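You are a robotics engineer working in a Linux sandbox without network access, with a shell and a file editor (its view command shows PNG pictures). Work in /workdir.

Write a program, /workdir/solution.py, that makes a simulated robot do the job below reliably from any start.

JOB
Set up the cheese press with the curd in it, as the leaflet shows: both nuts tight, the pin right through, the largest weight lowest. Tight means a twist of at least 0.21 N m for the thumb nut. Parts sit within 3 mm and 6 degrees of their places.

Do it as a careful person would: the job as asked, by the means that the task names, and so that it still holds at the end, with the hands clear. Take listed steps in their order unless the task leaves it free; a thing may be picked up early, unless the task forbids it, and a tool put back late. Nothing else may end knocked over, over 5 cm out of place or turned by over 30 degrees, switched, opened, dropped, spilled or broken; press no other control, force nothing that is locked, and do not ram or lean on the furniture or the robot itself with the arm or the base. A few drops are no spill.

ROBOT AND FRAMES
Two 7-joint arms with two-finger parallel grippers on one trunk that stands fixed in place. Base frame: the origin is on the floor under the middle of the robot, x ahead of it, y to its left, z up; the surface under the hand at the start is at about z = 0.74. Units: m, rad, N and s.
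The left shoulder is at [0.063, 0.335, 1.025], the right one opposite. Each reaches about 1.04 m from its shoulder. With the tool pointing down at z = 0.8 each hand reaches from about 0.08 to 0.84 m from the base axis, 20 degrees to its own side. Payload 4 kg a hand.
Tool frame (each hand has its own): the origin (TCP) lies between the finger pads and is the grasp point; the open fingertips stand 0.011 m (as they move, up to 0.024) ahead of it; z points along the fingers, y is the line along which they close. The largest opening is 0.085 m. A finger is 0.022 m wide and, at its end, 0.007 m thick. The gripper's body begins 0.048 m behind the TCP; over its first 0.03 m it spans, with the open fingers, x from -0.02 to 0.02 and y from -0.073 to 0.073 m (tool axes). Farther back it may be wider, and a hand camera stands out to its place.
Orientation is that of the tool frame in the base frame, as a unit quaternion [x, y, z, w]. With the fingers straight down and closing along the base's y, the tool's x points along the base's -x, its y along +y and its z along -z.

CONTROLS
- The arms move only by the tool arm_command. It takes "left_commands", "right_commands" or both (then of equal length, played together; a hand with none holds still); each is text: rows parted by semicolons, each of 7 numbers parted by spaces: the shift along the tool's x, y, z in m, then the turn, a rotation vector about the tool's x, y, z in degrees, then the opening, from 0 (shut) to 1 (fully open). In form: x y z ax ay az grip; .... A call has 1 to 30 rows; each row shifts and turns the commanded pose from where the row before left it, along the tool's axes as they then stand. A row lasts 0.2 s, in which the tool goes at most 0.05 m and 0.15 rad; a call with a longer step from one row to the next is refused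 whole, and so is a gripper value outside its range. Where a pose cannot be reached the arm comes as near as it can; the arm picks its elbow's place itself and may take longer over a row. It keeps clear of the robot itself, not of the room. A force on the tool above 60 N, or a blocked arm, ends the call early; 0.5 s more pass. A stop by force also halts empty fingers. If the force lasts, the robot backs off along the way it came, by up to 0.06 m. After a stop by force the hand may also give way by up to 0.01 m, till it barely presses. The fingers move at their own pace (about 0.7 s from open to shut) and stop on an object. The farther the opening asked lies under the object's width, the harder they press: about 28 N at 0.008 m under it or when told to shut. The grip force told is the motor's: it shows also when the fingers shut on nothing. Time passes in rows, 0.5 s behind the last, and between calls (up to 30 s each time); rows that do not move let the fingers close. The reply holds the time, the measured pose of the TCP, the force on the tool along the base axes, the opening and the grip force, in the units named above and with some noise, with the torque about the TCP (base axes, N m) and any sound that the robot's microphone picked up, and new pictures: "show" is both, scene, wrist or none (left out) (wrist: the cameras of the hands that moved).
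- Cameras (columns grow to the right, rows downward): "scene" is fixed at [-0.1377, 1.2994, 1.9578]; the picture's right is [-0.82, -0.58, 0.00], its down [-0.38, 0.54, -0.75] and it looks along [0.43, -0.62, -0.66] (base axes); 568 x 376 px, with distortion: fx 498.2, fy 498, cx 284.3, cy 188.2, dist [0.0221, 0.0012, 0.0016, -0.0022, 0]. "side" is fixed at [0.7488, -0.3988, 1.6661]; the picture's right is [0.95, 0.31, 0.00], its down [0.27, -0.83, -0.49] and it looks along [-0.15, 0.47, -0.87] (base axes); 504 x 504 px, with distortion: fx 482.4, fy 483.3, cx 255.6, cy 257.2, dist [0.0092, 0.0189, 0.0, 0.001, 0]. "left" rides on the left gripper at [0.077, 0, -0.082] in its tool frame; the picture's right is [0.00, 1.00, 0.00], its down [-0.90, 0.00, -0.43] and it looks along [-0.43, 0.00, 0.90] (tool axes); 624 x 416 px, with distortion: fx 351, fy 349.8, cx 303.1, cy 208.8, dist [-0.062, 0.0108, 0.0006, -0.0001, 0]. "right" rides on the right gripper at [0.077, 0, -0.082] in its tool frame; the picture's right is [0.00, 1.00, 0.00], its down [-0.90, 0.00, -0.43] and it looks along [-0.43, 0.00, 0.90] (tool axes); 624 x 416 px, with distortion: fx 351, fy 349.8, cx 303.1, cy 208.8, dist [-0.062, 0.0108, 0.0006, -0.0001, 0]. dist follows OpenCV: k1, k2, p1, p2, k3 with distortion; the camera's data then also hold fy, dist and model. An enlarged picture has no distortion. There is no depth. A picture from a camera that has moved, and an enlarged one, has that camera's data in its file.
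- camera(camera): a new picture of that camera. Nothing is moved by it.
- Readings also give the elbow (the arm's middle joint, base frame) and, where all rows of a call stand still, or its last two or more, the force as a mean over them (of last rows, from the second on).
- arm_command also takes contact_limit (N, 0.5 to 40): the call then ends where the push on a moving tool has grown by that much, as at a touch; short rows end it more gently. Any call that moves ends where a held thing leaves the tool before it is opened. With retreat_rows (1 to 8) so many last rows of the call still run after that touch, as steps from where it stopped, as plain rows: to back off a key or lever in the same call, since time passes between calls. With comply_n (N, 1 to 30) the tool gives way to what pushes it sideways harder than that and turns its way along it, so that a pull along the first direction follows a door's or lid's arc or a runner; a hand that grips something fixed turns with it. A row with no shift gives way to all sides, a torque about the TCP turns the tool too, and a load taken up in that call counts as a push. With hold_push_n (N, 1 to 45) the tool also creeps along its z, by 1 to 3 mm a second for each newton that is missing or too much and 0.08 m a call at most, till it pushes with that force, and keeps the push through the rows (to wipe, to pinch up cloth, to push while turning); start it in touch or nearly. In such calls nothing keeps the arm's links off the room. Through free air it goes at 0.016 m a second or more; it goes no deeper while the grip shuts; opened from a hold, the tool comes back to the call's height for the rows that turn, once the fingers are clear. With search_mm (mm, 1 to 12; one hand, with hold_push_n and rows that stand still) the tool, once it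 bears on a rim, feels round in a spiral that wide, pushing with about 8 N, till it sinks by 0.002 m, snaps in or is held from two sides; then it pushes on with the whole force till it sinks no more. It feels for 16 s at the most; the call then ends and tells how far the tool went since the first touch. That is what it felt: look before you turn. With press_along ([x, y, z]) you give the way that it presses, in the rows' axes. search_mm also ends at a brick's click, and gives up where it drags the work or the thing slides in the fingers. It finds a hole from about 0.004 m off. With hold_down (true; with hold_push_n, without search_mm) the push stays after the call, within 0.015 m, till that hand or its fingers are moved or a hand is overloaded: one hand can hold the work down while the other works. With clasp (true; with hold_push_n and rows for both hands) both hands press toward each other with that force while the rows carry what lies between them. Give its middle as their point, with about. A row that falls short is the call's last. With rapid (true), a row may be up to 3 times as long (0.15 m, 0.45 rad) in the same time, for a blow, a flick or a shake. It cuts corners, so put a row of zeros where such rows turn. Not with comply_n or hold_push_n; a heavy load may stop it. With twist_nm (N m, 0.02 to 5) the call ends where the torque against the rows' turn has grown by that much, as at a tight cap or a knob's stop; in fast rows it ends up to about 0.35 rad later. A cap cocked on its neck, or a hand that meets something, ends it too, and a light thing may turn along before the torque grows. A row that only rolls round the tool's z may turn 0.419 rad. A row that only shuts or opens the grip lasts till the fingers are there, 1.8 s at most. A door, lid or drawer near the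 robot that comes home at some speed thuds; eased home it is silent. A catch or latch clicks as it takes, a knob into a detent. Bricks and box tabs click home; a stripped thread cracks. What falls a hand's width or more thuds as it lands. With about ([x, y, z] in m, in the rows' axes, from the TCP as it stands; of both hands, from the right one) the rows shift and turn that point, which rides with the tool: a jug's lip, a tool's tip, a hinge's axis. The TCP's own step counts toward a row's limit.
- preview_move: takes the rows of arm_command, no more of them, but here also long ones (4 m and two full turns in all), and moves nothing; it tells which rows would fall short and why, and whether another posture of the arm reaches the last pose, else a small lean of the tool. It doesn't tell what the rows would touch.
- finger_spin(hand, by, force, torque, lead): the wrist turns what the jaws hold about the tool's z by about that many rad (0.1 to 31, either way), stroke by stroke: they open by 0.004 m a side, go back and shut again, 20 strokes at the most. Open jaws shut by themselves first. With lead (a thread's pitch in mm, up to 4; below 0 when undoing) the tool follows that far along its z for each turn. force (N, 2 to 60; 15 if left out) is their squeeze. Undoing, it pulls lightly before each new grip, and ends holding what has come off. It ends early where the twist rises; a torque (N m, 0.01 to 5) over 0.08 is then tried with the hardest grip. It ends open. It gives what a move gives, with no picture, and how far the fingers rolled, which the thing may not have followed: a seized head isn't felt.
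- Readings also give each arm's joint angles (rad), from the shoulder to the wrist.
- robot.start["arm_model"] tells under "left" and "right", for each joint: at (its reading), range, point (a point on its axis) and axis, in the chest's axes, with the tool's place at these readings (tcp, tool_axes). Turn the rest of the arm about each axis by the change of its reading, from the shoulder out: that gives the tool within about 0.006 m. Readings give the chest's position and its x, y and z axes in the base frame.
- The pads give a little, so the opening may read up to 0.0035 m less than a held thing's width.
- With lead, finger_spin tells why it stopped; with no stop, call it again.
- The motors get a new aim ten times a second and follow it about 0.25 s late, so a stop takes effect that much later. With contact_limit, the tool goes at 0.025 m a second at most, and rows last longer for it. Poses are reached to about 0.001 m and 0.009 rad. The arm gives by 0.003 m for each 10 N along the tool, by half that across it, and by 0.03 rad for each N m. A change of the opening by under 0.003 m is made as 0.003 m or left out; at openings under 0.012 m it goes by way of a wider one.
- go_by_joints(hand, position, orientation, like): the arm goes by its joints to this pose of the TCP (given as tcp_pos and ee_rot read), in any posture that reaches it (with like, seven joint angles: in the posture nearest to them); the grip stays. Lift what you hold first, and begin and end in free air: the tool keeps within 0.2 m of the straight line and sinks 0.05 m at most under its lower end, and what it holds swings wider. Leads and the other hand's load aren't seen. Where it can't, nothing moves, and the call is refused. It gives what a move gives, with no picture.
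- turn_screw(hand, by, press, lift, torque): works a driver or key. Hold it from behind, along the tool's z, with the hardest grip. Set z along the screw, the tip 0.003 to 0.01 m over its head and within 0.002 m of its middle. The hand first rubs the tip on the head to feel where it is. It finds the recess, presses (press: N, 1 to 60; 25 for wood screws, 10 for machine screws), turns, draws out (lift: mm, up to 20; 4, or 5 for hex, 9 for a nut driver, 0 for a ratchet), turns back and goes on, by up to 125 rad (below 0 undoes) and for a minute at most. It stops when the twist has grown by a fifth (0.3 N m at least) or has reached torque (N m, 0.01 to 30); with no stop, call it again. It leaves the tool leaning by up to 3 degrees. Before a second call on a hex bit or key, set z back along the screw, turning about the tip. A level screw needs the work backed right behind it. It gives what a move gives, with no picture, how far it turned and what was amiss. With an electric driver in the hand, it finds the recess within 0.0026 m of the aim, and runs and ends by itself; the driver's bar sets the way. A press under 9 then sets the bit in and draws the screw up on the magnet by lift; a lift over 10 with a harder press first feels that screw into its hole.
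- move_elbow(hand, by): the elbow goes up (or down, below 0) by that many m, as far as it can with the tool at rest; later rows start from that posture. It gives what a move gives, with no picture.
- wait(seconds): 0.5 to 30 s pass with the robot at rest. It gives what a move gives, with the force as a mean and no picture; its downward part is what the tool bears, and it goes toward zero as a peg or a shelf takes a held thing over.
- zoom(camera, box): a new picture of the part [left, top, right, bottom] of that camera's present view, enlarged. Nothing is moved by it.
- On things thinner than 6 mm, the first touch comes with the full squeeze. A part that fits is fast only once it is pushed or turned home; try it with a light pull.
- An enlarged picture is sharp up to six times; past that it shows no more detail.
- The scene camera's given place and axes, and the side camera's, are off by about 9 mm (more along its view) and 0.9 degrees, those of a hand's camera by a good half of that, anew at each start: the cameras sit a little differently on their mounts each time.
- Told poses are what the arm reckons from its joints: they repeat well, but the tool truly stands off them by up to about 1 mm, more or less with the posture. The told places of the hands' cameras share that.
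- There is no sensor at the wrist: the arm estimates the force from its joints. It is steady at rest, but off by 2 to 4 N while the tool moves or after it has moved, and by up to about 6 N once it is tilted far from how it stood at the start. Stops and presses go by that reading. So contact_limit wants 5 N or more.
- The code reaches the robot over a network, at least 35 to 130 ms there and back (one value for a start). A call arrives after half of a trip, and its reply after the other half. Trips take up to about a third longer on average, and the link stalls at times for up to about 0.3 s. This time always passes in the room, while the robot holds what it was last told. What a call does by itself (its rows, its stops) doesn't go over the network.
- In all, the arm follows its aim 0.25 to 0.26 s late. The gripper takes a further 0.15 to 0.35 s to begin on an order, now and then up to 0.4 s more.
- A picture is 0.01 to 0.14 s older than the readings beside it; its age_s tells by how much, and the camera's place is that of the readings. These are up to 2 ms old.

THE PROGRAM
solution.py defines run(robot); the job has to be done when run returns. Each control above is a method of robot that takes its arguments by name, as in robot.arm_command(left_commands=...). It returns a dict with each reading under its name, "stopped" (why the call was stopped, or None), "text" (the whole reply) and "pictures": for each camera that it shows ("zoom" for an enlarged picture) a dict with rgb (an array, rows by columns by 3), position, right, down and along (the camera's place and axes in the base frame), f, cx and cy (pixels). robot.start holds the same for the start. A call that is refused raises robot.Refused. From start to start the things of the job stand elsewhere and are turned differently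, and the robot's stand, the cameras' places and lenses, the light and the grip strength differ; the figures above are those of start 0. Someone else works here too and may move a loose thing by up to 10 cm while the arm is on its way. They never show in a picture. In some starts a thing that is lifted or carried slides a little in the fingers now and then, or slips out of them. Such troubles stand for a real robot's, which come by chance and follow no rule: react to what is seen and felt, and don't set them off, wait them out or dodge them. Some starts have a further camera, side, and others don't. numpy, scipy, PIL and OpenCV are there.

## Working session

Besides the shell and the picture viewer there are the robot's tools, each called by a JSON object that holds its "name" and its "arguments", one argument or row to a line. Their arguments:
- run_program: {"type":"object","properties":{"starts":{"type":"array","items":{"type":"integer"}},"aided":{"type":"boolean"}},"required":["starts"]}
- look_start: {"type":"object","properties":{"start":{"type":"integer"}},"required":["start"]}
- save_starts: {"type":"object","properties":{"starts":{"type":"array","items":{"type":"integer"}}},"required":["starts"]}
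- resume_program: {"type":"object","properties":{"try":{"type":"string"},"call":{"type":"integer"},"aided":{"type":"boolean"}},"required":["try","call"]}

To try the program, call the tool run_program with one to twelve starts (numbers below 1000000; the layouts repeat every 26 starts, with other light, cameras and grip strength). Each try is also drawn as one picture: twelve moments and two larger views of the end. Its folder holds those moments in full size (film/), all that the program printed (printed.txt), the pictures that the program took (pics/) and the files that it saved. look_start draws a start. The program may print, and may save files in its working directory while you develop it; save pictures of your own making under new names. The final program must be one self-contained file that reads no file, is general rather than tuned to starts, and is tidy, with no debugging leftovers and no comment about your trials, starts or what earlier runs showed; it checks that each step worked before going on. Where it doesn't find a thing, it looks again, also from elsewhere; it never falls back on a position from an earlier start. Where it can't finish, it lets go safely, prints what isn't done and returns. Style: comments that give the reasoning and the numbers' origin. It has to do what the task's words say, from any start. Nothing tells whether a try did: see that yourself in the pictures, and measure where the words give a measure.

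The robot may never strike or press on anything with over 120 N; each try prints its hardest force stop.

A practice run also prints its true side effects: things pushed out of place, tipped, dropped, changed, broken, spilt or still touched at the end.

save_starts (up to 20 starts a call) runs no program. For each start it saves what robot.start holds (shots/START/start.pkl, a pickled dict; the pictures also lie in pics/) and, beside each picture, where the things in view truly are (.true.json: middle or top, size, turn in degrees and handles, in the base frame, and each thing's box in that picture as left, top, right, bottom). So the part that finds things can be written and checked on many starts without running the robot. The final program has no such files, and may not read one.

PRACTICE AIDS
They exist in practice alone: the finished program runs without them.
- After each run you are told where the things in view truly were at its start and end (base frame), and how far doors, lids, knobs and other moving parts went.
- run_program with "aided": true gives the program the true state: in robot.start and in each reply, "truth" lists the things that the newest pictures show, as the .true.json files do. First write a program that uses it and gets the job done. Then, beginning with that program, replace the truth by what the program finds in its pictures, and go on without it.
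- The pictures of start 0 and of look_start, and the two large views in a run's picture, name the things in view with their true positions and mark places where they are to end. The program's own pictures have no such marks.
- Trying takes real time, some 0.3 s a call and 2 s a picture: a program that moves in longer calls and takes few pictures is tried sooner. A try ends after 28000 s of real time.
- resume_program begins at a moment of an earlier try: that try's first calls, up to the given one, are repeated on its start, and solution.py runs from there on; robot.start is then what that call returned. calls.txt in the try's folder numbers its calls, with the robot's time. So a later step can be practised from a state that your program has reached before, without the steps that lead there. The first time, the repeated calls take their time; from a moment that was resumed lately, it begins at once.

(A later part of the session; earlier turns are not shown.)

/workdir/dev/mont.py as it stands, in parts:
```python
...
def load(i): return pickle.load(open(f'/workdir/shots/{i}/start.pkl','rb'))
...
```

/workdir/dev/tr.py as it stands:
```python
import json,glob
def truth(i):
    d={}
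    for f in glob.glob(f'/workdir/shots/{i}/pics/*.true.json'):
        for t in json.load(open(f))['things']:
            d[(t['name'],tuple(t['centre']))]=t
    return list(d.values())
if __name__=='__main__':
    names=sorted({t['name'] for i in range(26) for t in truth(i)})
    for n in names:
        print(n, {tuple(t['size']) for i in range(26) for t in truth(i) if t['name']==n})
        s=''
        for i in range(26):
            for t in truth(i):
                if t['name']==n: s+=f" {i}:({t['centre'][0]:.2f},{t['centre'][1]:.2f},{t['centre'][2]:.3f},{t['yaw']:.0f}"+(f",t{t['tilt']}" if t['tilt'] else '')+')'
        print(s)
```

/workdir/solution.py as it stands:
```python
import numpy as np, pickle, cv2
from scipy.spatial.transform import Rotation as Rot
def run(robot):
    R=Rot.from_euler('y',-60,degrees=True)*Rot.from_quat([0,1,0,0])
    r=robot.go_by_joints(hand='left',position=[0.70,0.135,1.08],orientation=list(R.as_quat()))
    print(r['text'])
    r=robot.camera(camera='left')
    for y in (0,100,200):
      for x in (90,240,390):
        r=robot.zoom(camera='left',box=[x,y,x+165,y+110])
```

View /workdir/dev/v.png

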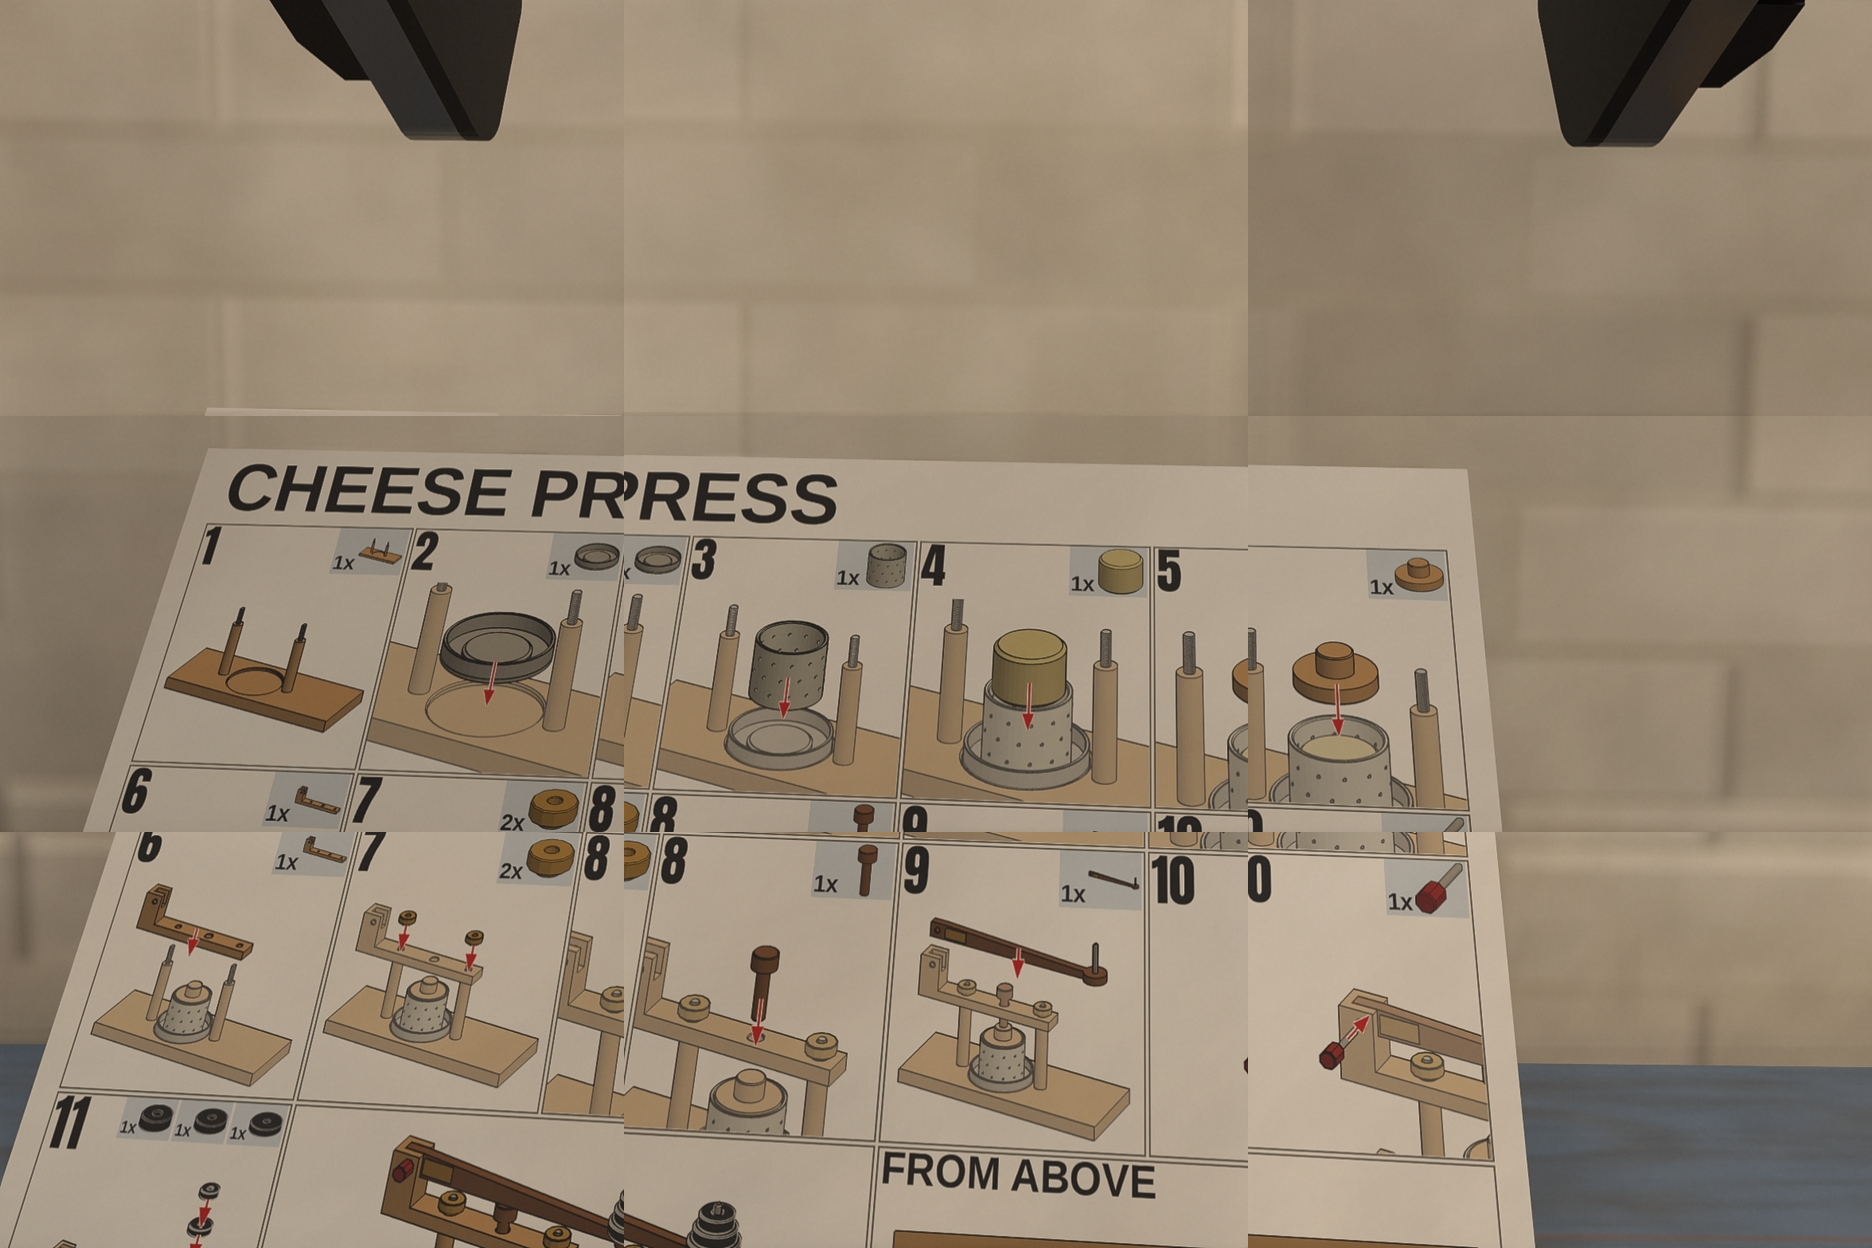

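```bash
cd /workdir; cat > dev/lib0.py <<'E'
import numpy as np, pickle, cv2, math
from scipy.spatial.transform import Rotation as Rot
DOWN=Rot.from_quat([0,1,0,0])
def pose(yaw=0,pitch=0,roll=0):
    return Rot.from_euler('z',yaw,degrees=True)*Rot.from_euler('y',pitch,degrees=True)*Rot.from_euler('x',roll,degrees=True)*DOWN
CAM=np.array([0.077,0,-0.082]); ALONG=np.array([-0.43,0,0.90]); ALONG/=np.linalg.norm(ALONG)
def look_pose(target,R,d):
    # tcp so that camera axis passes target at distance d
    cam=np.array(target)-R.apply(ALONG)*d
    return cam-R.apply(CAM)
def proj(p,X):
    v=np.array(X)-p['position']; z=v@p['along']
    return p['cx']+p['f']*(v@p['right'])/z, p['cy']+p['f']*(v@p['down'])/z
def look(robot,hand,target,R,d,half,up=0.0):
    pos=look_pose(target,R,d)+R.apply([-up,0,0])
    try:
        r=robot.go_by_joints(hand=hand,position=[float(x) for x in pos],orientation=[float(x) for x in R.as_quat()])
    except robot.Refused as e:
        print('refused',e); return
    r=robot.camera(camera=hand); p=r['pictures'][hand]
    u,v=proj(p,target); w=half/d*351
    robot.zoom(camera=hand,box=[int(max(0,u-1.5*w)),int(max(0,v-w)),int(min(624,u+1.5*w)),int(min(416,v+w))])
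E
cat dev/lib0.py > solution.py; cat >> solution.py <<'E'
def run(robot):
    look(robot,'left',[0.93,0.27,0.79],pose(0,-20),0.30,0.06,0.03)
    look(robot,'left',[0.93,0.13,0.79],pose(0,-20),0.30,0.06,0.03)
    # head rail
    look(robot,'left',[0.525,0.36,0.78],pose(0,25),0.22,0.04,0.03)
    look(robot,'left',[0.525,0.36,0.78],pose(0,-20),0.25,0.04,0.03)
    look(robot,'left',[0.525,0.36,0.78],pose(80,-20),0.25,0.04,0.03)
    look(robot,'left',[0.58,0.27,0.75],pose(0,-25),0.28,0.04,0.03)
    robot.go_by_joints(hand='left',position=[0.5,0.45,1.0],orientation=[0,1,0,0])
    look(robot,'right',[0.58,0.02,0.76],pose(0,-20),0.25,0.04,0.03)
    look(robot,'right',[0.815,-0.135,0.75],pose(0,0),0.22,0.06,0.03)
    look(robot,'right',[0.815,-0.135,0.75],pose(60,-15),0.25,0.06,0.03)
    look(robot,'right',[0.592,-0.152,0.77],pose(0,-25),0.25,0.04,0.03)
    look(robot,'right',[0.466,-0.102,0.747],pose(0,-25),0.25,0.025,0.03)
    look(robot,'right',[0.594,-0.055,0.746],pose(0,-15),0.25,0.03,0.03)
E
```

```text
(no output)
```

{"name": "run_program", "arguments": {
  "starts": [0]
}}

```text
start 0: the program ran to its end; ended at 59 s after 33 calls; force stops 0; side effects: none; picture: runs/006_start0/film.png
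truly, at the start (base frame, m): cheese press base middle [0.744, 0.165, 0.812], turned -66.0 degrees; whey dish middle [0.649, 0.447, 0.749], turned -90.0 degrees; cheese mould middle [0.679, 0.602, 0.769], turned 83.0 degrees; round of curd middle [0.816, 0.409, 0.766], turned -92.0 degrees; wooden follower middle [0.58, 0.574, 0.754], turned 35.0 degrees; head rail middle [0.497, 0.272, 0.772], turned -107.0 degrees; press plunger middle [0.592, -0.152, 0.771], turned -126.0 degrees; press arm middle [0.58, 0.147, 0.769], turned -90.0 degrees; pivot pin middle [0.816, -0.18, 0.747], turned -108.0 degrees; large iron weight middle [0.76, -0.238, 0.746], turned -77.0 degrees; middle iron weight middle [0.594, -0.055, 0.746], turned -12.0 degrees; small iron weight middle [0.668, -0.176, 0.746], turned 118.0 degrees; thumb nut middle [0.488, 0.416, 0.747], turned -79.0 degrees; thumb nut middle [0.466, -0.102, 0.747], turned 82.0 degrees; pin holder middle [0.815, -0.115, 0.753], turned -56.0 degrees; curd saucer middle [0.816, 0.409, 0.747], turned -92.0 degrees
truly, at the end (base frame, m): cheese press base middle [0.744, 0.165, 0.812], turned -66.0 degrees; whey dish middle [0.649, 0.447, 0.749], turned -90.0 degrees; cheese mould middle [0.679, 0.602, 0.769], turned 83.0 degrees; round of curd middle [0.816, 0.409, 0.766], turned -92.0 degrees; wooden follower middle [0.58, 0.574, 0.754], turned 35.0 degrees; head rail middle [0.497, 0.272, 0.772], turned -107.0 degrees; press plunger middle [0.592, -0.152, 0.771], turned -126.0 degrees; press arm middle [0.58, 0.147, 0.769], turned -90.0 degrees; pivot pin middle [0.816, -0.18, 0.747], turned -108.0 degrees; large iron weight middle [0.76, -0.238, 0.746], turned -77.0 degrees; middle iron weight middle [0.594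, -0.055, 0.746], turned -12.0 degrees; small iron weight middle [0.668, -0.176, 0.746], turned 118.0 degrees; thumb nut middle [0.488, 0.416, 0.747], turned -79.0 degrees; thumb nut middle [0.466, -0.102, 0.747], turned 82.0 degrees; pin holder middle [0.815, -0.115, 0.753], turned -56.0 degrees; curd saucer middle [0.816, 0.409, 0.747], turned -92.0 degrees
refused it found no way there; nothing moved
refused it found no way there; nothing moved
```

```bash
cd /workdir; cat > dev/mz.py <<'E'
import cv2,numpy as np,glob,sys
# mz.py glob cols [rot] [scale] [a:b]
fs=sorted(glob.glob(sys.argv[1])); cols=int(sys.argv[2])
rot=len(sys.argv)>3 and sys.argv[3]=='r'
sc=float(sys.argv[4]) if len(sys.argv)>4 else 1
if len(sys.argv)>5:
    if ':' in sys.argv[5]:
        a,b=sys.argv[5].split(':'); fs=fs[int(a) if a else None:int(b) if b else None]
    else:
        want=[int(x) for x in sys.argv[5].split(',')]
        fs=[f for f in fs if int(f.split('/')[-1].split('_')[0]) in want]
W,H=int(624*sc),int(416*sc)
a=[]
for f in fs:
    im=cv2.imread(f); k=min(W/im.shape[1],H/im.shape[0]); im=cv2.resize(im,(int(im.shape[1]*k),int(im.shape[0]*k)),interpolation=cv2.INTER_AREA if k<1 else cv2.INTER_CUBIC)
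    if rot: im=im[::-1,::-1]
    o=np.zeros((H,W,3),np.uint8); o[:im.shape[0],:im.shape[1]]=im
    cv2.putText(o,f.split('/')[-1][:-4],(3,15),0,0.5,(0,255,255),1); a.append(o)
while len(a)%cols: a.append(np.zeros_like(a[0]))
cv2.imwrite('/workdir/dev/v.png',np.vstack([np.hstack(a[i:i+cols]) for i in range(0,len(a),cols)]))
E
python3 dev/mz.py 'runs/006_start0/pics/*zoom.png' 3 r
```

```text
(no output)
```

View /workdir/dev/v.png

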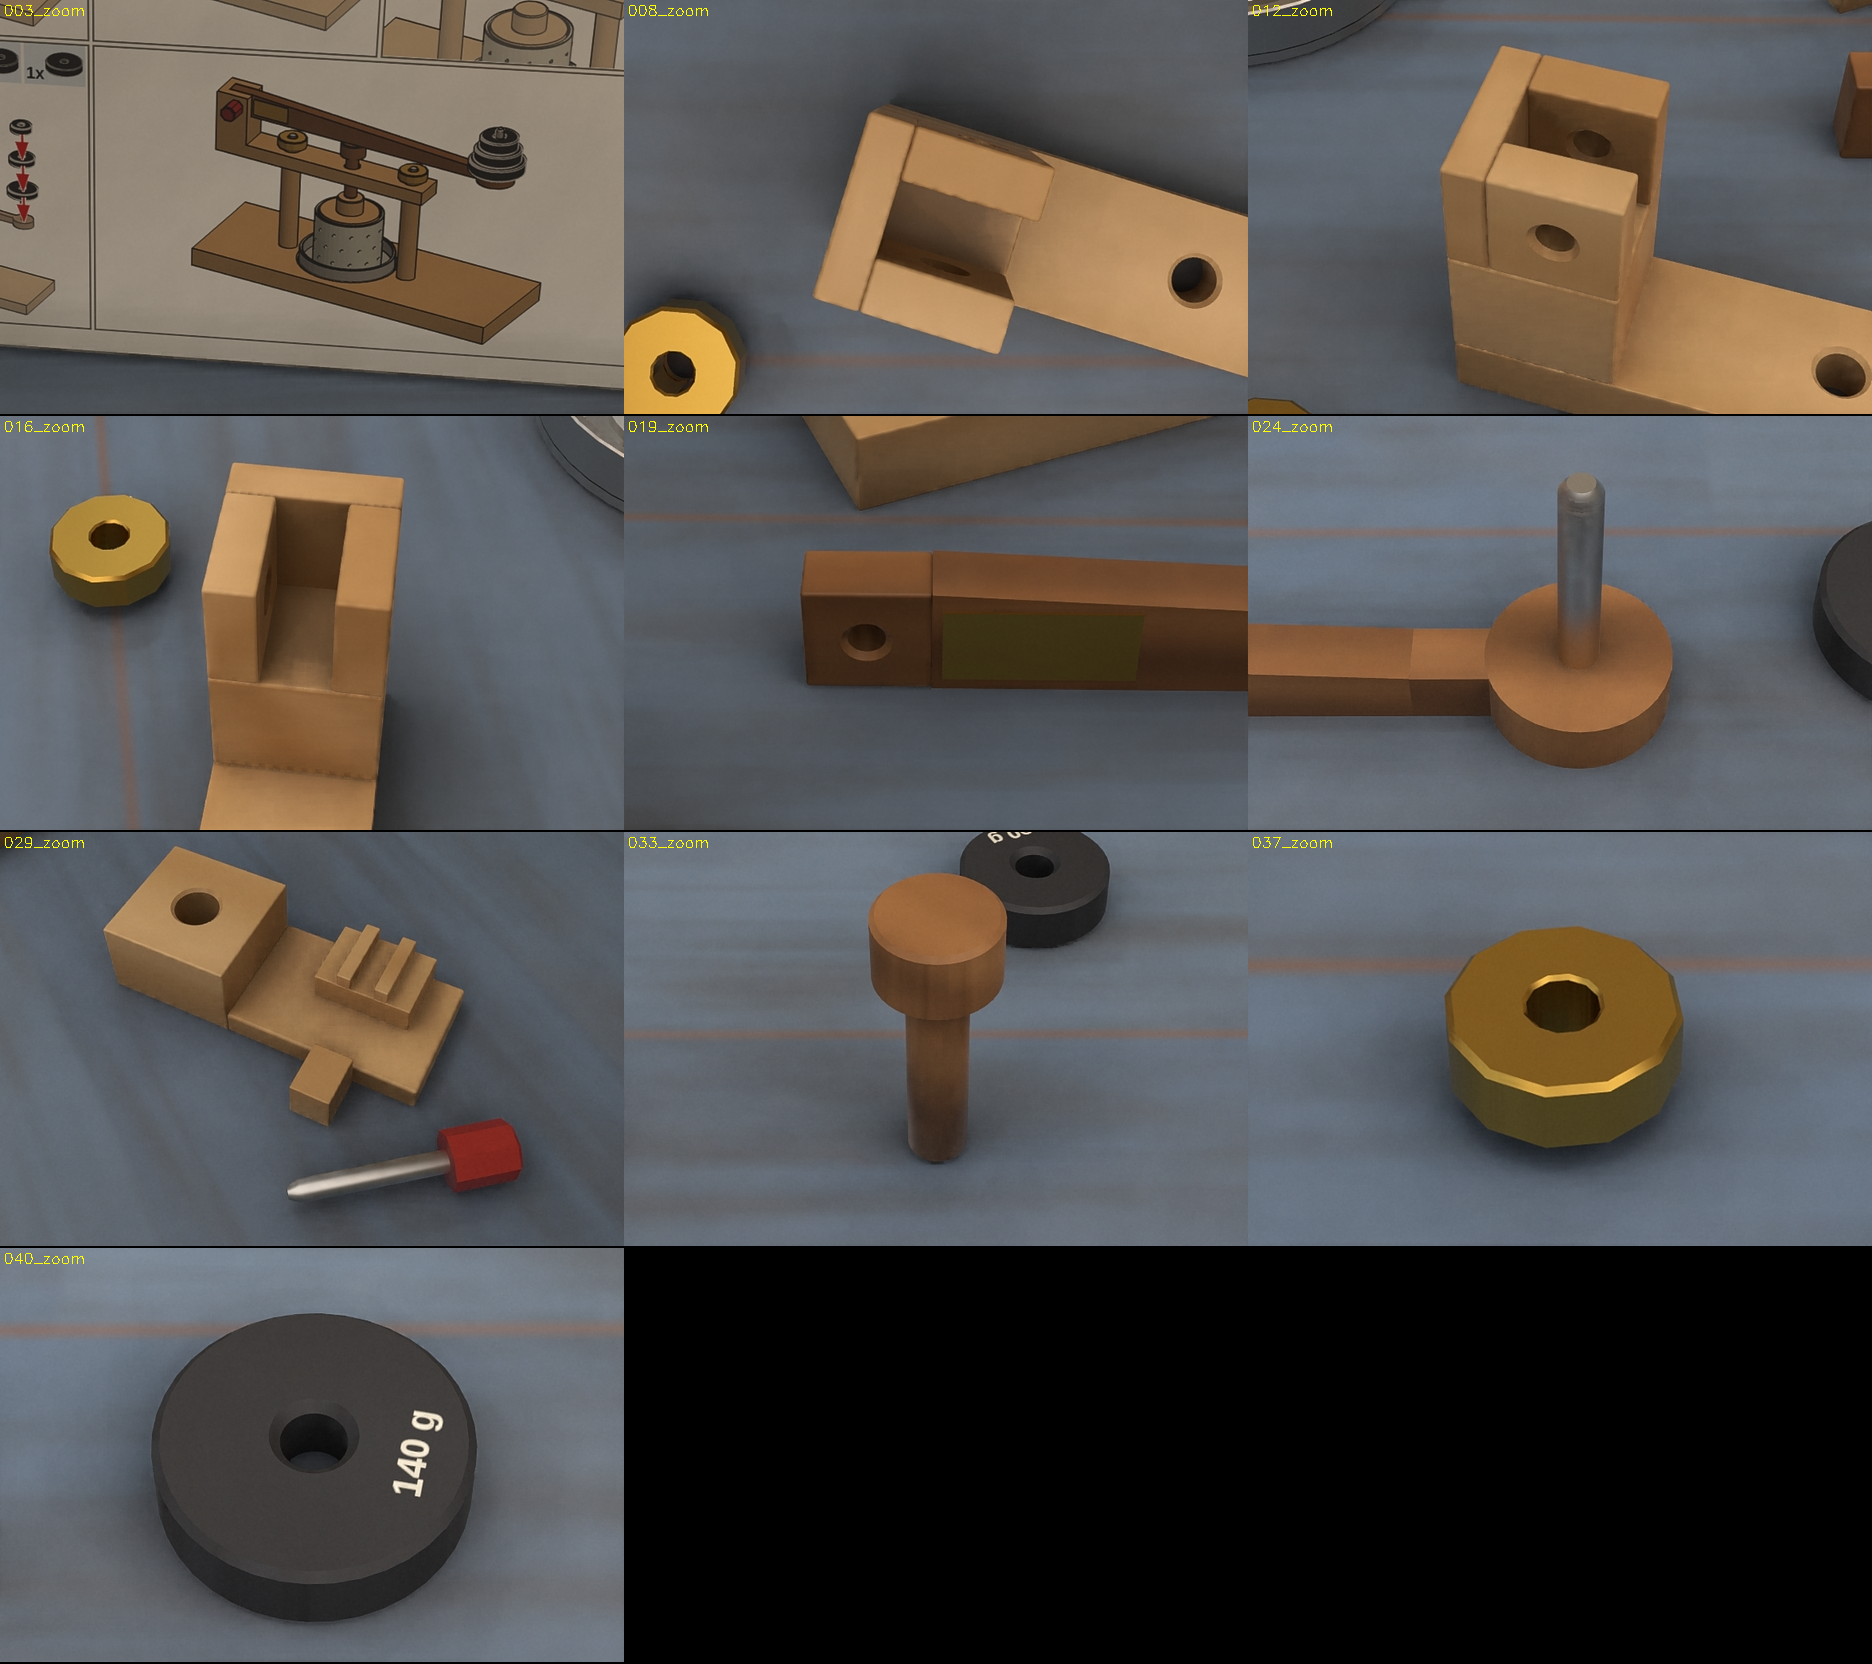

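```bash
cd /workdir; ls -l --time-style=full-iso runs/006_start0 runs/006_start0/pics | head -30; cat runs/006_start0/calls.txt | head -12; cat > dev/kin.py <<'E'
import numpy as np, pickle
from scipy.spatial.transform import Rotation as Rot
s=pickle.load(open('/workdir/shots/0/start.pkl','rb'))
for h in ('left','right'):
    m=s['arm_model'][h]; P=np.array(m['point']); A=np.array(m['axis'])
    print(h,np.linalg.norm(P[3]-P[1]),np.linalg.norm(P[5]-P[3]),np.linalg.norm(np.array(m['tcp'])-P[5]))
import sys; sys.path.insert(0,'/workdir/dev')
from tr import truth
for i in range(26):
    b=[t for t in truth(i) if t['name']=='cheese press base'][0]
    c=np.array(b['centre'][:2]); a=np.radians(b['yaw']); e=np.array([np.cos(a),np.sin(a)])
    o=''
    for nm,u in (('fork',-0.15),('p1',-0.09),('mid',-0.03),('p2',0.03),('peg',0.125)):
        p=c+u*e
        o+=f" {nm} L{np.linalg.norm(p-[0.06,0.33]):.3f} R{np.linalg.norm(p-[0.06,-0.33]):.3f}"
    print(i,o)
E
python3 dev/kin.py
```

```text
runs/006_start0:
total 1376
-rw-r--r-- 1 agent agent     558 1970-01-01 00:00:00.000000000 +0000 calls.txt
drwxr-xr-x 2 agent agent    4096 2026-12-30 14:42:46.049062089 +0000 film
-rw-r--r-- 1 agent agent 1385366 1970-01-01 00:00:00.000000000 +0000 film.png
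drwxr-xr-x 2 agent agent    4096 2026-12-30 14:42:39.654726627 +0000 pics
-rw-r--r-- 1 agent agent      90 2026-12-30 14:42:14.453060578 +0000 printed.txt
-rw-r--r-- 1 agent agent    2100 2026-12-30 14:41:38.995423627 +0000 solution.py

runs/006_start0/pics:
total 7124
-rw-r--r-- 1 agent agent    274 1970-01-01 00:00:00.000000000 +0000 000_left.json
-rw-r--r-- 1 agent agent 304738 1970-01-01 00:00:00.000000000 +0000 000_left.png
-rw-r--r-- 1 agent agent    271 1970-01-01 00:00:00.000000000 +0000 000_right.json
-rw-r--r-- 1 agent agent 316142 1970-01-01 00:00:00.000000000 +0000 000_right.png
-rw-r--r-- 1 agent agent    276 1970-01-01 00:00:00.000000000 +0000 000_scene.json
-rw-r--r-- 1 agent agent 314478 1970-01-01 00:00:00.000000000 +0000 000_scene.png
-rw-r--r-- 1 agent agent    270 1970-01-01 00:00:00.000000000 +0000 000_side.json
-rw-r--r-- 1 agent agent 326232 1970-01-01 00:00:00.000000000 +0000 000_side.png
-rw-r--r-- 1 agent agent    274 1970-01-01 00:00:00.000000000 +0000 002_left.json
-rw-r--r-- 1 agent agent 320455 1970-01-01 00:00:00.000000000 +0000 002_left.png
-rw-r--r-- 1 agent agent    197 1970-01-01 00:00:00.000000000 +0000 003_zoom.json
-rw-r--r-- 1 agent agent 303505 1970-01-01 00:00:00.000000000 +0000 003_zoom.png
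-rw-r--r-- 1 agent agent    269 1970-01-01 00:00:00.000000000 +0000 007_left.json
-rw-r--r-- 1 agent agent 288022 1970-01-01 00:00:00.000000000 +0000 007_left.png
-rw-r--r-- 1 agent agent    192 1970-01-01 00:00:00.000000000 +0000 008_zoom.json
-rw-r--r-- 1 agent agent 268064 1970-01-01 00:00:00.000000000 +0000 008_zoom.png
-rw-r--r-- 1 agent agent    273 1970-01-01 00:00:00.000000000 +0000 010_left.json
-rw-r--r-- 1 agent agent 306528 1970-01-01 00:00:00.000000000 +0000 010_left.png
-rw-r--r-- 1 agent agent    197 1970-01-01 00:00:00.000000000 +0000 012_zoom.json
1 3.5 s go_by_joints
2 3.6 s camera
3 3.8 s zoom
4 6.1 s go_by_joints
5 6.2 s camera
6 6.4 s zoom
7 11.0 s go_by_joints
8 11.2 s camera
9 11.3 s zoom
10 21.7 s go_by_joints
11 21.9 s camera
12 22.1 s zoom
left 0.42077912258095695 0.31433404206353466 0.3095002584813137
right 0.4207598483695896 0.3144050572112351 0.3095002100160838
0  fork L0.624 R0.887 p1 L0.653 R0.867 mid L0.686 R0.851 p2 L0.722 R0.839 peg L0.786 R0.828
1  fork L0.654 R0.799 p1 L0.673 R0.764 mid L0.697 R0.733 p2 L0.725 R0.706 peg L0.777 R0.671
2  fork L0.647 R0.816 p1 L0.661 R0.778 mid L0.680 R0.742 p2 L0.703 R0.710 peg L0.749 R0.667
3  fork L0.698 R0.908 p1 L0.693 R0.861 mid L0.694 R0.815 p2 L0.699 R0.772 peg L0.718 R0.707
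4  fork L0.596 R0.839 p1 L0.610 R0.802 mid L0.630 R0.767 p2 L0.655 R0.736 peg L0.703 R0.694
5  fork L0.603 R0.758 p1 L0.627 R0.724 mid L0.655 R0.694 p2 L0.687 R0.667 peg L0.745 R0.635
6  fork L0.631 R0.850 p1 L0.640 R0.809 mid L0.654 R0.770 p2 L0.673 R0.735 peg L0.713 R0.685
7  fork L0.784 R0.684 p1 L0.752 R0.705 mid L0.724 R0.731 p2 L0.699 R0.760 peg L0.669 R0.814
8  fork L0.686 R0.904 p1 L0.695 R0.866 mid L0.708 R0.830 p2 L0.727 R0.798 peg L0.764 R0.753
9  fork L0.604 R0.857 p1 L0.621 R0.823 mid L0.643 R0.792 p2 L0.670 R0.764 peg L0.720 R0.728
10  fork L0.669 R0.883 p1 L0.686 R0.851 mid L0.708 R0.821 p2 L0.733 R0.796 peg L0.782 R0.763
11  fork L0.602 R0.712 p1 L0.627 R0.676 mid L0.656 R0.644 p2 L0.689 R0.617 peg L0.748 R0.584
12  fork L0.633 R0.802 p1 L0.645 R0.761 mid L0.663 R0.724 p2 L0.685 R0.689 peg L0.730 R0.643
13  fork L0.684 R0.905 p1 L0.694 R0.867 mid L0.708 R0.832 p2 L0.727 R0.801 peg L0.766 R0.757
14  fork L0.589 R0.839 p1 L0.594 R0.795 mid L0.605 R0.752 p2 L0.622 R0.712 peg L0.658 R0.654
15  fork L0.538 R0.756 p1 L0.562 R0.720 mid L0.591 R0.688 p2 L0.624 R0.660 peg L0.685 R0.625
16  fork L0.575 R0.691 p1 L0.602 R0.656 mid L0.634 R0.625 p2 L0.669 R0.598 peg L0.732 R0.567
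17  fork L0.689 R0.773 p1 L0.720 R0.749 mid L0.753 R0.730 p2 L0.790 R0.715 peg L0.854 R0.702
18  fork L0.589 R0.685 p1 L0.614 R0.648 mid L0.644 R0.614 p2 L0.677 R0.585 peg L0.737 R0.550
19  fork L0.540 R0.761 p1 L0.557 R0.720 mid L0.579 R0.682 p2 L0.606 R0.646 peg L0.659 R0.599
20  fork L0.673 R0.866 p1 L0.690 R0.834 mid L0.712 R0.804 p2 L0.737 R0.778 peg L0.786 R0.744
21  fork L0.686 R0.899 p1 L0.687 R0.855 mid L0.692 R0.813 p2 L0.703 R0.773 peg L0.731 R0.716
22  fork L0.594 R0.816 p1 L0.632 R0.802 mid L0.673 R0.791 p2 L0.717 R0.786 peg L0.790 R0.786
23  fork L0.611 R0.708 p1 L0.644 R0.681 mid L0.680 R0.658 p2 L0.720 R0.640 peg L0.787 R0.623
24  fork L0.844 R0.728 p1 L0.803 R0.735 mid L0.765 R0.747 p2 L0.729 R0.763 peg L0.680 R0.797
25  fork L0.573 R0.798 p1 L0.590 R0.760 mid L0.612 R0.725 p2 L0.640 R0.693 peg L0.691 R0.651
```

```bash
cd /workdir; cat > dev/log.py <<'E'

class Log:
    """Development only: records every call and reply."""
    def __init__(self, robot):
        self._r = robot; self.start = robot.start; self.Refused = robot.Refused; self.log = []; self.n = 0
    def __getattr__(self, name):
        f = getattr(self._r, name)
        def call(**kw):
            try:
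                r = f(**kw)
            except self._r.Refused as e:
                self.log.append((name, kw, {'refused': str(e)})); raise
            d = dict(r)
            if d.get('pictures'):
                d['pictures'] = {c: {k: (v if k != 'rgb' else cv2.imencode('.jpg', v, [cv2.IMWRITE_JPEG_QUALITY, 97, cv2.IMWRITE_JPEG_SAMPLING_FACTOR, cv2.IMWRITE_JPEG_SAMPLING_FACTOR_444])[1]) for k, v in p.items()} for c, p in d['pictures'].items()}
            self.log.append((name, kw, d))
            return r
        return call
    def save(self):
        import pickle
        pickle.dump({'start': self.start, 'log': self.log}, open('log.pkl', 'wb'))
E
cat dev/lib0.py dev/log.py > solution.py; cat >> solution.py <<'E'
def show(r,h='left'):
    print(r['time'],r[h+'_tcp_pos'],r[h+'_ee_rot'],r[h+'_ft_force'],r[h+'_gripper_width'],r[h+'_grasp_force'],r[h+'_joint angles'],r['stopped'])
def run(robot):
    robot=Log(robot)
    def cmd(rows,**k):
        r=robot.arm_command(left_commands=';'.join(' '.join(str(x) for x in q) for q in rows),**k); show(r); return r
    r=cmd([[0.03,0,0,0,0,0,1]]*3); print(r['text'],r.keys())
    cmd([[0,0,0,0,0,0,1]]*1)
    cmd([[0,0,0,0,0,0,1]]*1)
    cmd([[0.0005,0,0,0,0,0,1]]*1)
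    cmd([[0.0002,0,0,0,0,0,1]]*1)
    cmd([[0,0.03,0,0,0,0,1]]*3)
    cmd([[0,-0.03,0,0,0,0,1]]*3)
    cmd([[0,0,0.03,0,0,0,1]]*3)
    cmd([[0,0,0,0,0,20,1]]*4)
    cmd([[0,0,0,0,0,-20,1]]*4)
    cmd([[0,0,0,0,5,0,1]]*4)
    cmd([[0,0,0,0,-5,0,1]]*4)
    r=robot.wait(seconds=1); show(r); print(r['text'])
    print(robot.preview_move(left_commands='-0.5 0 0 0 0 0 1'))
    print(robot.preview_move(left_commands='-0.1 0 0 0 0 0 1'))
    print(robot.preview_move(left_commands='0 0 0 0 0 -120 1'))
    r=robot.camera(camera='left'); print(r)
    for g in (0.8,0.5,0.3,0.1,0,1):
        cmd([[0,0,0,0,0,0,g]])
    cmd([[0,0,-0.03,0,0,0,1]]*3)
    r=robot.finger_spin(hand='left',by=3,lead=2); show(r); print(r['text'])
    r=robot.move_elbow(hand='left',by=0.05); show(r); print(r['text'])
    cmd([[-0.03,0,0,0,0,0,1]]*12)
    r=cmd([[0,0,0,0,0,0,1]]*2); print(r['text'])
    cmd([[0.03,0,0,0,0,0,1]]*12)
    robot.save()
E
```

```text
(no output)
```

{"name": "run_program", "arguments": {
  "starts": [15]
}}

```text
start 15: the program ran to its end; ended at 37 s after 29 calls; force stops 0; side effects: none; picture: runs/007_start15/film.png
truly, at the start (base frame, m): cheese press base middle [0.606, 0.065, 0.812], turned -82.0 degrees; whey dish middle [0.53, 0.3, 0.749], turned -90.0 degrees; cheese mould middle [0.531, 0.427, 0.769], turned -51.0 degrees; round of curd middle [0.66, 0.332, 0.766], turned -78.0 degrees; wooden follower middle [0.67, 0.5, 0.754], turned 57.0 degrees; head rail middle [0.424, 0.054, 0.772], turned -88.0 degrees; press plunger middle [0.719, 0.172, 0.771], turned -160.0 degrees; press arm middle [0.48, 0.047, 0.769], turned -90.0 degrees; pivot pin middle [0.488, -0.188, 0.747], turned -70.0 degrees; large iron weight middle [0.483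, -0.327, 0.746], turned -54.0 degrees; middle iron weight middle [0.474, -0.16, 0.746], turned -170.0 degrees; small iron weight middle [0.399, -0.295, 0.746], turned -173.0 degrees; thumb nut middle [0.446, 0.299, 0.747], turned 78.0 degrees; thumb nut middle [0.465, -0.246, 0.747], turned 10.0 degrees; pin holder middle [0.652, -0.21, 0.753], turned -90.0 degrees; curd saucer middle [0.66, 0.332, 0.747], turned -78.0 degrees
truly, at the end (base frame, m): cheese press base middle [0.606, 0.065, 0.812], turned -82.0 degrees; whey dish middle [0.53, 0.3, 0.749], turned -90.0 degrees; cheese mould middle [0.531, 0.427, 0.769], turned -51.0 degrees; round of curd middle [0.66, 0.332, 0.766], turned -78.0 degrees; wooden follower middle [0.67, 0.5, 0.754], turned 57.0 degrees; head rail middle [0.424, 0.054, 0.772], turned -88.0 degrees; press plunger middle [0.719, 0.172, 0.771], turned -160.0 degrees; press arm middle [0.48, 0.047, 0.769], turned -90.0 degrees; pivot pin middle [0.488, -0.188, 0.747], turned -70.0 degrees; large iron weight middle [0.483, -0.327, 0.746], turned -54.0 degrees; middle iron weight middle [0.474, -0.16, 0.746], turned -170.0 degrees; small iron weight middle [0.399, -0.295, 0.746], turned -173.0 degrees; thumb nut middle [0.446, 0.299, 0.747], turned 78.0 degrees; thumb nut middle [0.465, -0.246, 0.747], turned 10.0 degrees; pin holder middle [0.652, -0.21, 0.753], turned -90.0 degrees; curd saucer middle [0.66, 0.332, 0.747], turned -78.0 degrees
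0.569, -0.714, 1.351, 0.367, 1.354, 2.482]
right_elbow: [0.2831, -0.3478, 1.381]
chest position: [0.0001, 0.0002, 1.0247]
chest axes: [[1.0, 0.0, 0.0], [0.0, 1.0, 0.0], [0.0, 0.0, 1.0]]
fingers rolled: 0.0
strokes: 0
stopped: the jaws are shut, and hold nothing
29.2 [0.4196, 0.3638, 1.0156] [-0.001, 1.0, 0.001, -0.001] [0.3, -2.5, 1.5] 0.0 19.7 [0.511, 0.183, 0.728, 1.798, -0.129, 1.208, -2.89] None
time: 29.2
left_tcp_pos: [0.4196, 0.3638, 1.0156]
left_ee_rot: [-0.001, 1.0, 0.001, -0.001]
left_ft_force: [0.3, -2.5, 1.5]
left_wrist_torque: [0.37, -0.02, 0.07]
left_gripper_width: 0.0
left_grasp_force: 19.7
left_joint angles: [0.511, 0.183, 0.728, 1.798, -0.129, 1.208, -2.89]
left_elbow: [0.1341, 0.296, 1.4379]
left hand out of reach, approached as far as the arm can: row 1
right_tcp_pos: [0.5207, -0.1527, 1.007]
right_ee_rot: [-0.001, 1.0, 0.002, -0.001]
right_ft_force: [-1.2, 2.2, 0.5]
right_wrist_torque: [-0.17, -0.21, 0.11]
right_gripper_width: 0.0851
right_grasp_force: 0.0
right_joint angles: [-0.049, 0.569, -0.714, 1.351, 0.367, 1.354, 2.482]
right_elbow: [0.2831, -0.3478, 1.381]
chest position: [0.0001, 0.0002, 1.0247]
chest axes: [[1.0, 0.0, 0.0], [0.0, 1.0, 0.0], [0.0, 0.0, 1.0]]
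32.6 [0.7294, 0.3639, 1.0155] [-0.001, 1.0, 0.0, 0.0] [0.9, 0.6, 0.2] 0.0851 0.1 [-0.019, 1.096, 0.579, 0.12, -0.552, 1.943, -3.054] None
33.6 [0.7294, 0.3639, 1.0158] [-0.001, 1.0, 0.0, 0.001] [0.9, 0.6, 0.3] 0.0851 0.1 [-0.017, 1.096, 0.579, 0.12, -0.552, 1.943, -3.054] None
time: 33.6
left_tcp_pos: [0.7294, 0.3639, 1.0158]
left_ee_rot: [-0.001, 1.0, 0.0, 0.001]
left_ft_force: [0.9, 0.6, 0.3]
left_mean force: [0.92, 0.61, 0.28]
left_wrist_torque: [-0.08, -0.09, 0.14]
left_gripper_width: 0.0851
left_grasp_force: 0.1
left_joint angles: [-0.017, 1.096, 0.579, 0.12, -0.552, 1.943, -3.054]
left_elbow: [0.4359, 0.343, 1.2139]
right_tcp_pos: [0.5207, -0.1527, 1.007]
right_ee_rot: [-0.001, 1.0, 0.002, -0.001]
right_ft_force: [-1.0, 1.7, 1.6]
right_mean force: [-0.97, 1.72, 1.59]
right_wrist_torque: [-0.08, -0.2, 0.1]
right_gripper_width: 0.0851
right_grasp_force: 0.1
right_joint angles: [-0.049, 0.569, -0.714, 1.351, 0.367, 1.354, 2.482]
right_elbow: [0.2831, -0.3478, 1.381]
left joints allow a turn about the tool's z of: [6.109, 0.0]
chest position: [0.0001, 0.0002, 1.0247]
chest axes: [[1.0, 0.0, 0.0], [0.0, 1.0, 0.0], [0.0, 0.0, 1.0]]
37.3 [0.3689, 0.3634, 1.0151] [-0.001, 1.0, -0.001, 0.002] [0.7, -0.6, 2.0] 0.0851 0.0 [0.572, 0.037, 0.719, 1.936, -0.028, 1.175, -2.986] None
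```

```bash
cd /workdir; ls runs/007_start15; grep -v -E "^(right_|chest|left_(ee|ft|wr|gr|jo|el|tcp))" runs/007_start15/printed.txt | cut -c1-900 | grep -v "^ *\[" | head -70
```

```text
calls.txt
film
film.png
log.pkl
pics
printed.txt
solution.py
1.2 [0.4197, 0.3634, 1.0161] [0.0, 1.0, -0.001, 0.002] [0.9, -0.3, 1.6] 0.0851 0.1 [0.499, 0.178, 0.71, 1.801, -0.126, 1.203, -2.894] None
time: 1.2
left joints allow a turn about the tool's z of: [6.109, -0.175]
2.0 [0.4204, 0.3637, 1.0159] [0.0, 1.0, 0.0, 0.0] [0.3, -1.1, 1.1] 0.0851 0.0 [0.497, 0.183, 0.71, 1.798, -0.127, 1.208, -2.892] None
2.8 [0.4204, 0.3636, 1.0159] [0.0, 1.0, 0.0, 0.0] [0.3, -1.0, 1.1] 0.0851 0.1 [0.497, 0.183, 0.71, 1.798, -0.127, 1.208, -2.892] None
3.6 [0.4204, 0.3636, 1.0159] [0.0, 1.0, 0.0, 0.0] [0.3, -1.1, 1.2] 0.0851 0.0 [0.497, 0.183, 0.71, 1.798, -0.127, 1.208, -2.892] None
4.4 [0.4204, 0.3636, 1.0159] [0.0, 1.0, 0.0, 0.0] [0.3, -1.1, 1.2] 0.0851 0.0 [0.497, 0.183, 0.71, 1.798, -0.127, 1.208, -2.892] None
5.6 [0.4197, 0.4546, 1.0158] [0.0, 1.0, -0.002, 0.0] [1.1, -0.2, 0.8] 0.0851 0.0 [0.274, 0.243, 0.771, 1.744, -0.182, 1.229, -2.597] None
6.9 [0.42, 0.3636, 1.0157] [0.0, 1.0, 0.0, 0.0] [0.2, -0.2, 0.6] 0.0851 0.1 [0.496, 0.182, 0.705, 1.799, -0.126, 1.206, -2.896] None
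8.1 [0.4197, 0.3637, 0.9255] [0.0, 1.0, 0.0, -0.001] [0.2, 0.2, 1.3] 0.0851 0.1 [0.431, 0.311, 0.672, 1.979, -0.239, 0.932, -2.779] None
9.7 [0.4199, 0.3639, 0.926] [0.645, 0.764, -0.001, 0.0] [1.8, -0.3, -0.4] 0.0851 0.1 [-0.36, 0.298, -0.326, 1.951, 0.115, 0.913, -1.765] None
11.3 [0.42, 0.3635, 0.9257] [-0.003, 1.0, -0.001, 0.002] [0.1, -2.2, -0.2] 0.0851 0.1 [0.442, 0.309, 0.686, 1.984, -0.248, 0.927, -2.775] None
12.7 [0.4199, 0.3638, 0.9255] [-0.002, 0.984, 0.0, -0.176] [1.3, 1.6, 1.7] 0.0851 0.1 [0.349, 0.572, 0.654, 1.663, -0.244, 1.37, -2.77] None
14.1 [0.42, 0.3635, 0.926] [0.0, 1.0, -0.002, -0.002] [2.1, -1.3, 1.6] 0.0851 0.2 [0.442, 0.316, 0.691, 1.976, -0.251, 0.939, -2.766] None
15.7 [0.4201, 0.3637, 0.9258] [-0.001, 1.0, -0.002, -0.002] [2.1, -1.3, 1.5] 0.0851 0.0 [0.442, 0.316, 0.691, 1.976, -0.251, 0.939, -2.766] None
time: 15.7
left_mean force: [2.1, -1.33, 1.54]
{'stopped': None, 'text': 'left hand would fall short: row 1 (row 1: joint 7 at its end (1 is at the shoulder); short by 0.157 m and 0.0 rad; no clear posture reaches the last pose from here)', 'left hand would fall short': 'row 1 (row 1: joint 7 at its end (1 is at the shoulder); short by 0.157 m and 0.0 rad; no clear posture reaches the last pose from here)', 'pictures': {}}
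{'stopped': None, 'text': 'every row is in reach', 'every row is in reach': '', 'pictures': {}}
{'stopped': None, 'text': 'left hand would fall short: row 1 (row 1: joint 6, 7 at its end (1 is at the shoulder); short by 0.001 m and 0.681 rad; another posture of the arm reaches the last pose)', 'left hand would fall short': 'row 1 (row 1: joint 6, 7 at its end (1 is at the shoulder); short by 0.001 m and 0.681 rad; another posture of the arm reaches the last pose)', 'pictures': {}}
{'stopped': None, 'text': 'taken', 'taken': '', 'pictures': {'left': {'position': array([0.344 , 0.3646, 1.0069]), 'right': array([-0.0029,  1.    , -0.0031]), 'down': array([0.9039, 0.0039, 0.4277]), 'along': array([ 0.4277, -0.0015, -0.9039]), 'f': 351.0, 'cx': 303.1, 'cy': 208.8, 'fy': 349.8, 'dist': array([-0.062 ,  0.0108,  0.0006, -0.0001,  0.    ]), 'model': 'radial', 'age_s': 0.115, 'rgb': array([[[162, 149, 130],
        ...,

        ...,

        ...,

       ...,

        ...,

        ...,

        ...,
17.3 [0.4202, 0.3638, 0.9257] [-0.001, 1.0, 0.0, 0.0] [0.3, 0.4, -0.3] 0.0683 0.0 [0.445, 0.314, 0.691, 1.979, -0.246, 0.934, -2.773] None
18.7 [0.4202, 0.3638, 0.9257] [-0.001, 1.0, 0.0, -0.001] [0.3, 0.4, -0.3] 0.0423 0.2 [0.445, 0.314, 0.691, 1.979, -0.246, 0.934, -2.773] None
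19.9 [0.4202, 0.3638, 0.9257] [-0.001, 1.0, 0.0, -0.001] [0.3, 0.4, -0.2] 0.0252 0.1 [0.445, 0.314, 0.691, 1.979, -0.246, 0.934, -2.773] None
21.1 [0.4202, 0.3638, 0.9257] [-0.001, 1.0, 0.0, -0.001] [0.3, 0.4, -0.2] 0.0084 0.0 [0.445, 0.314, 0.691, 1.979, -0.246, 0.934, -2.773] None
22.1 [0.4202, 0.3638, 0.9257] [-0.001, 1.0, 0.0, -0.001] [0.3, 0.4, -0.2] 0.0 20.5 [0.445, 0.314, 0.691, 1.979, -0.246, 0.934, -2.773] None
23.9 [0.4202, 0.3638, 0.9257] [-0.001, 1.0, 0.0, -0.001] [0.3, 0.4, -0.2] 0.0851 0.1 [0.445, 0.314, 0.691, 1.979, -0.246, 0.934, -2.773] None
25.1 [0.4199, 0.3639, 1.0159] [-0.001, 1.0, 0.0, 0.0] [1.3, -0.4, 0.4] 0.0851 0.0 [0.511, 0.183, 0.728, 1.798, -0.129, 1.208, -2.889] None
28.3 [0.4196, 0.3638, 1.0156] [-0.001, 1.0, 0.001, -0.001] [0.3, -2.5, 1.5] 0.0 19.4 [0.511, 0.183, 0.728, 1.798, -0.129, 1.208, -2.89] the jaws are shut, and hold nothing
time: 28.3
left_mean force: [0.29, -2.52, 1.51]
fingers rolled: 0.0
strokes: 0
stopped: the jaws are shut, and hold nothing
29.2 [0.4196, 0.3638, 1.0156] [-0.001, 1.0, 0.001, -0.001] [0.3, -2.5, 1.5] 0.0 19.7 [0.511, 0.183, 0.728, 1.798, -0.129, 1.208, -2.89] None
time: 29.2
left hand out of reach, approached as far as the arm can: row 1
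32.6 [0.7294, 0.3639, 1.0155] [-0.001, 1.0, 0.0, 0.0] [0.9, 0.6, 0.2] 0.0851 0.1 [-0.019, 1.096, 0.579, 0.12, -0.552, 1.943, -3.054] None
33.6 [0.7294, 0.3639, 1.0158] [-0.001, 1.0, 0.0, 0.001] [0.9, 0.6, 0.3] 0.0851 0.1 [-0.017, 1.096, 0.579, 0.12, -0.552, 1.943, -3.054] None
time: 33.6
left_mean force: [0.92, 0.61, 0.28]
left joints allow a turn about the tool's z of: [6.109, 0.0]
37.3 [0.3689, 0.3634, 1.0151] [-0.001, 1.0, -0.001, 0.002] [0.7, -0.6, 2.0] 0.0851 0.0 [0.572, 0.037, 0.719, 1.936, -0.028, 1.175, -2.986] None
```

```bash
cd /workdir; cat dev/lib0.py dev/log.py > solution.py; cat >> solution.py <<'E'
def show(r,h='left'):
    print(r['time'],r[h+'_tcp_pos'],r[h+'_ee_rot'],r[h+'_ft_force'],r[h+'_gripper_width'],r[h+'_grasp_force'],r['stopped'])
def run(robot):
    robot=Log(robot)
    def cmd(rows,**k):
        r=robot.arm_command(left_commands=';'.join(' '.join(str(x) for x in q) for q in rows),**k); print(rows[0],len(rows),end=' '); show(r); return r
    Z=[0,0,0,0,0,0,1]
    r=cmd([[0.03,0,0,0,0,0,1]]*3+[Z]*2)
    for i in range(6): cmd([[0.0003,0,0,0,0,0,1]])
    for i in range(3): cmd([[0.0006,0,0,0,0,0,1],Z])
    for i in range(3): cmd([[-0.001,0,0,0,0,0,1],Z])
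    for i in range(3): cmd([[0,0.0004,0,0,0,0,1],Z])
    for i in range(3): cmd([[0,0,0.0004,0,0,0,1],Z])
    for i in range(3): cmd([[0,0,0,0.2,0,0,1],Z])
    cmd([[0,0.0002,0,0,0,0,1]]*10)
    cmd([Z])
    cmd([[0,0,-0.002,0,0,0,1],[0,0.0003,0.002,0,0,0,1],Z])
    cmd([[0,0,-0.002,0,0,0,1],[0,0.0003,0.002,0,0,0,1],Z])
    # touch the table with shut fingers
    r=robot.go_by_joints(hand='left',position=[0.40,0.50,0.85],orientation=[0,1,0,0]); show(r)
    for g in (1,0.7,0.4,0.2,0):
        cmd([[0,0,0,0,0,0,g]])
        r=cmd([[0,0,0.035,0,0,0,g]]*2+[[0,0,0,0,0,0,g]])
        r=cmd([[0,0,0.002,0,0,0,g]]*20,contact_limit=6); print(r['text'].split('\n')[-3:])
        r=cmd([[0,0,0,0,0,0,g]]*2)
        r=cmd([[0,0,0.001,0,0,0,g]]+[[0,0,0,0,0,0,g]]*2)
        r=cmd([[0,0,0.001,0,0,0,g]]+[[0,0,0,0,0,0,g]]*2)
        r=cmd([[0,0,-0.001,0,0,0,g]]+[[0,0,0,0,0,0,g]]*2)
        r=cmd([[0,0,-0.002,0,0,0,g]]+[[0,0,0,0,0,0,g]]*2)
        r=cmd([[0,0,-0.002,0,0,0,g]]+[[0,0,0,0,0,0,g]]*2)
        d=(0.85-r['left_tcp_pos'][2])/3
        cmd([[0,0,-d,0,0,0,g]]*3)
    robot.save()
E
```

```text
(no output)
```

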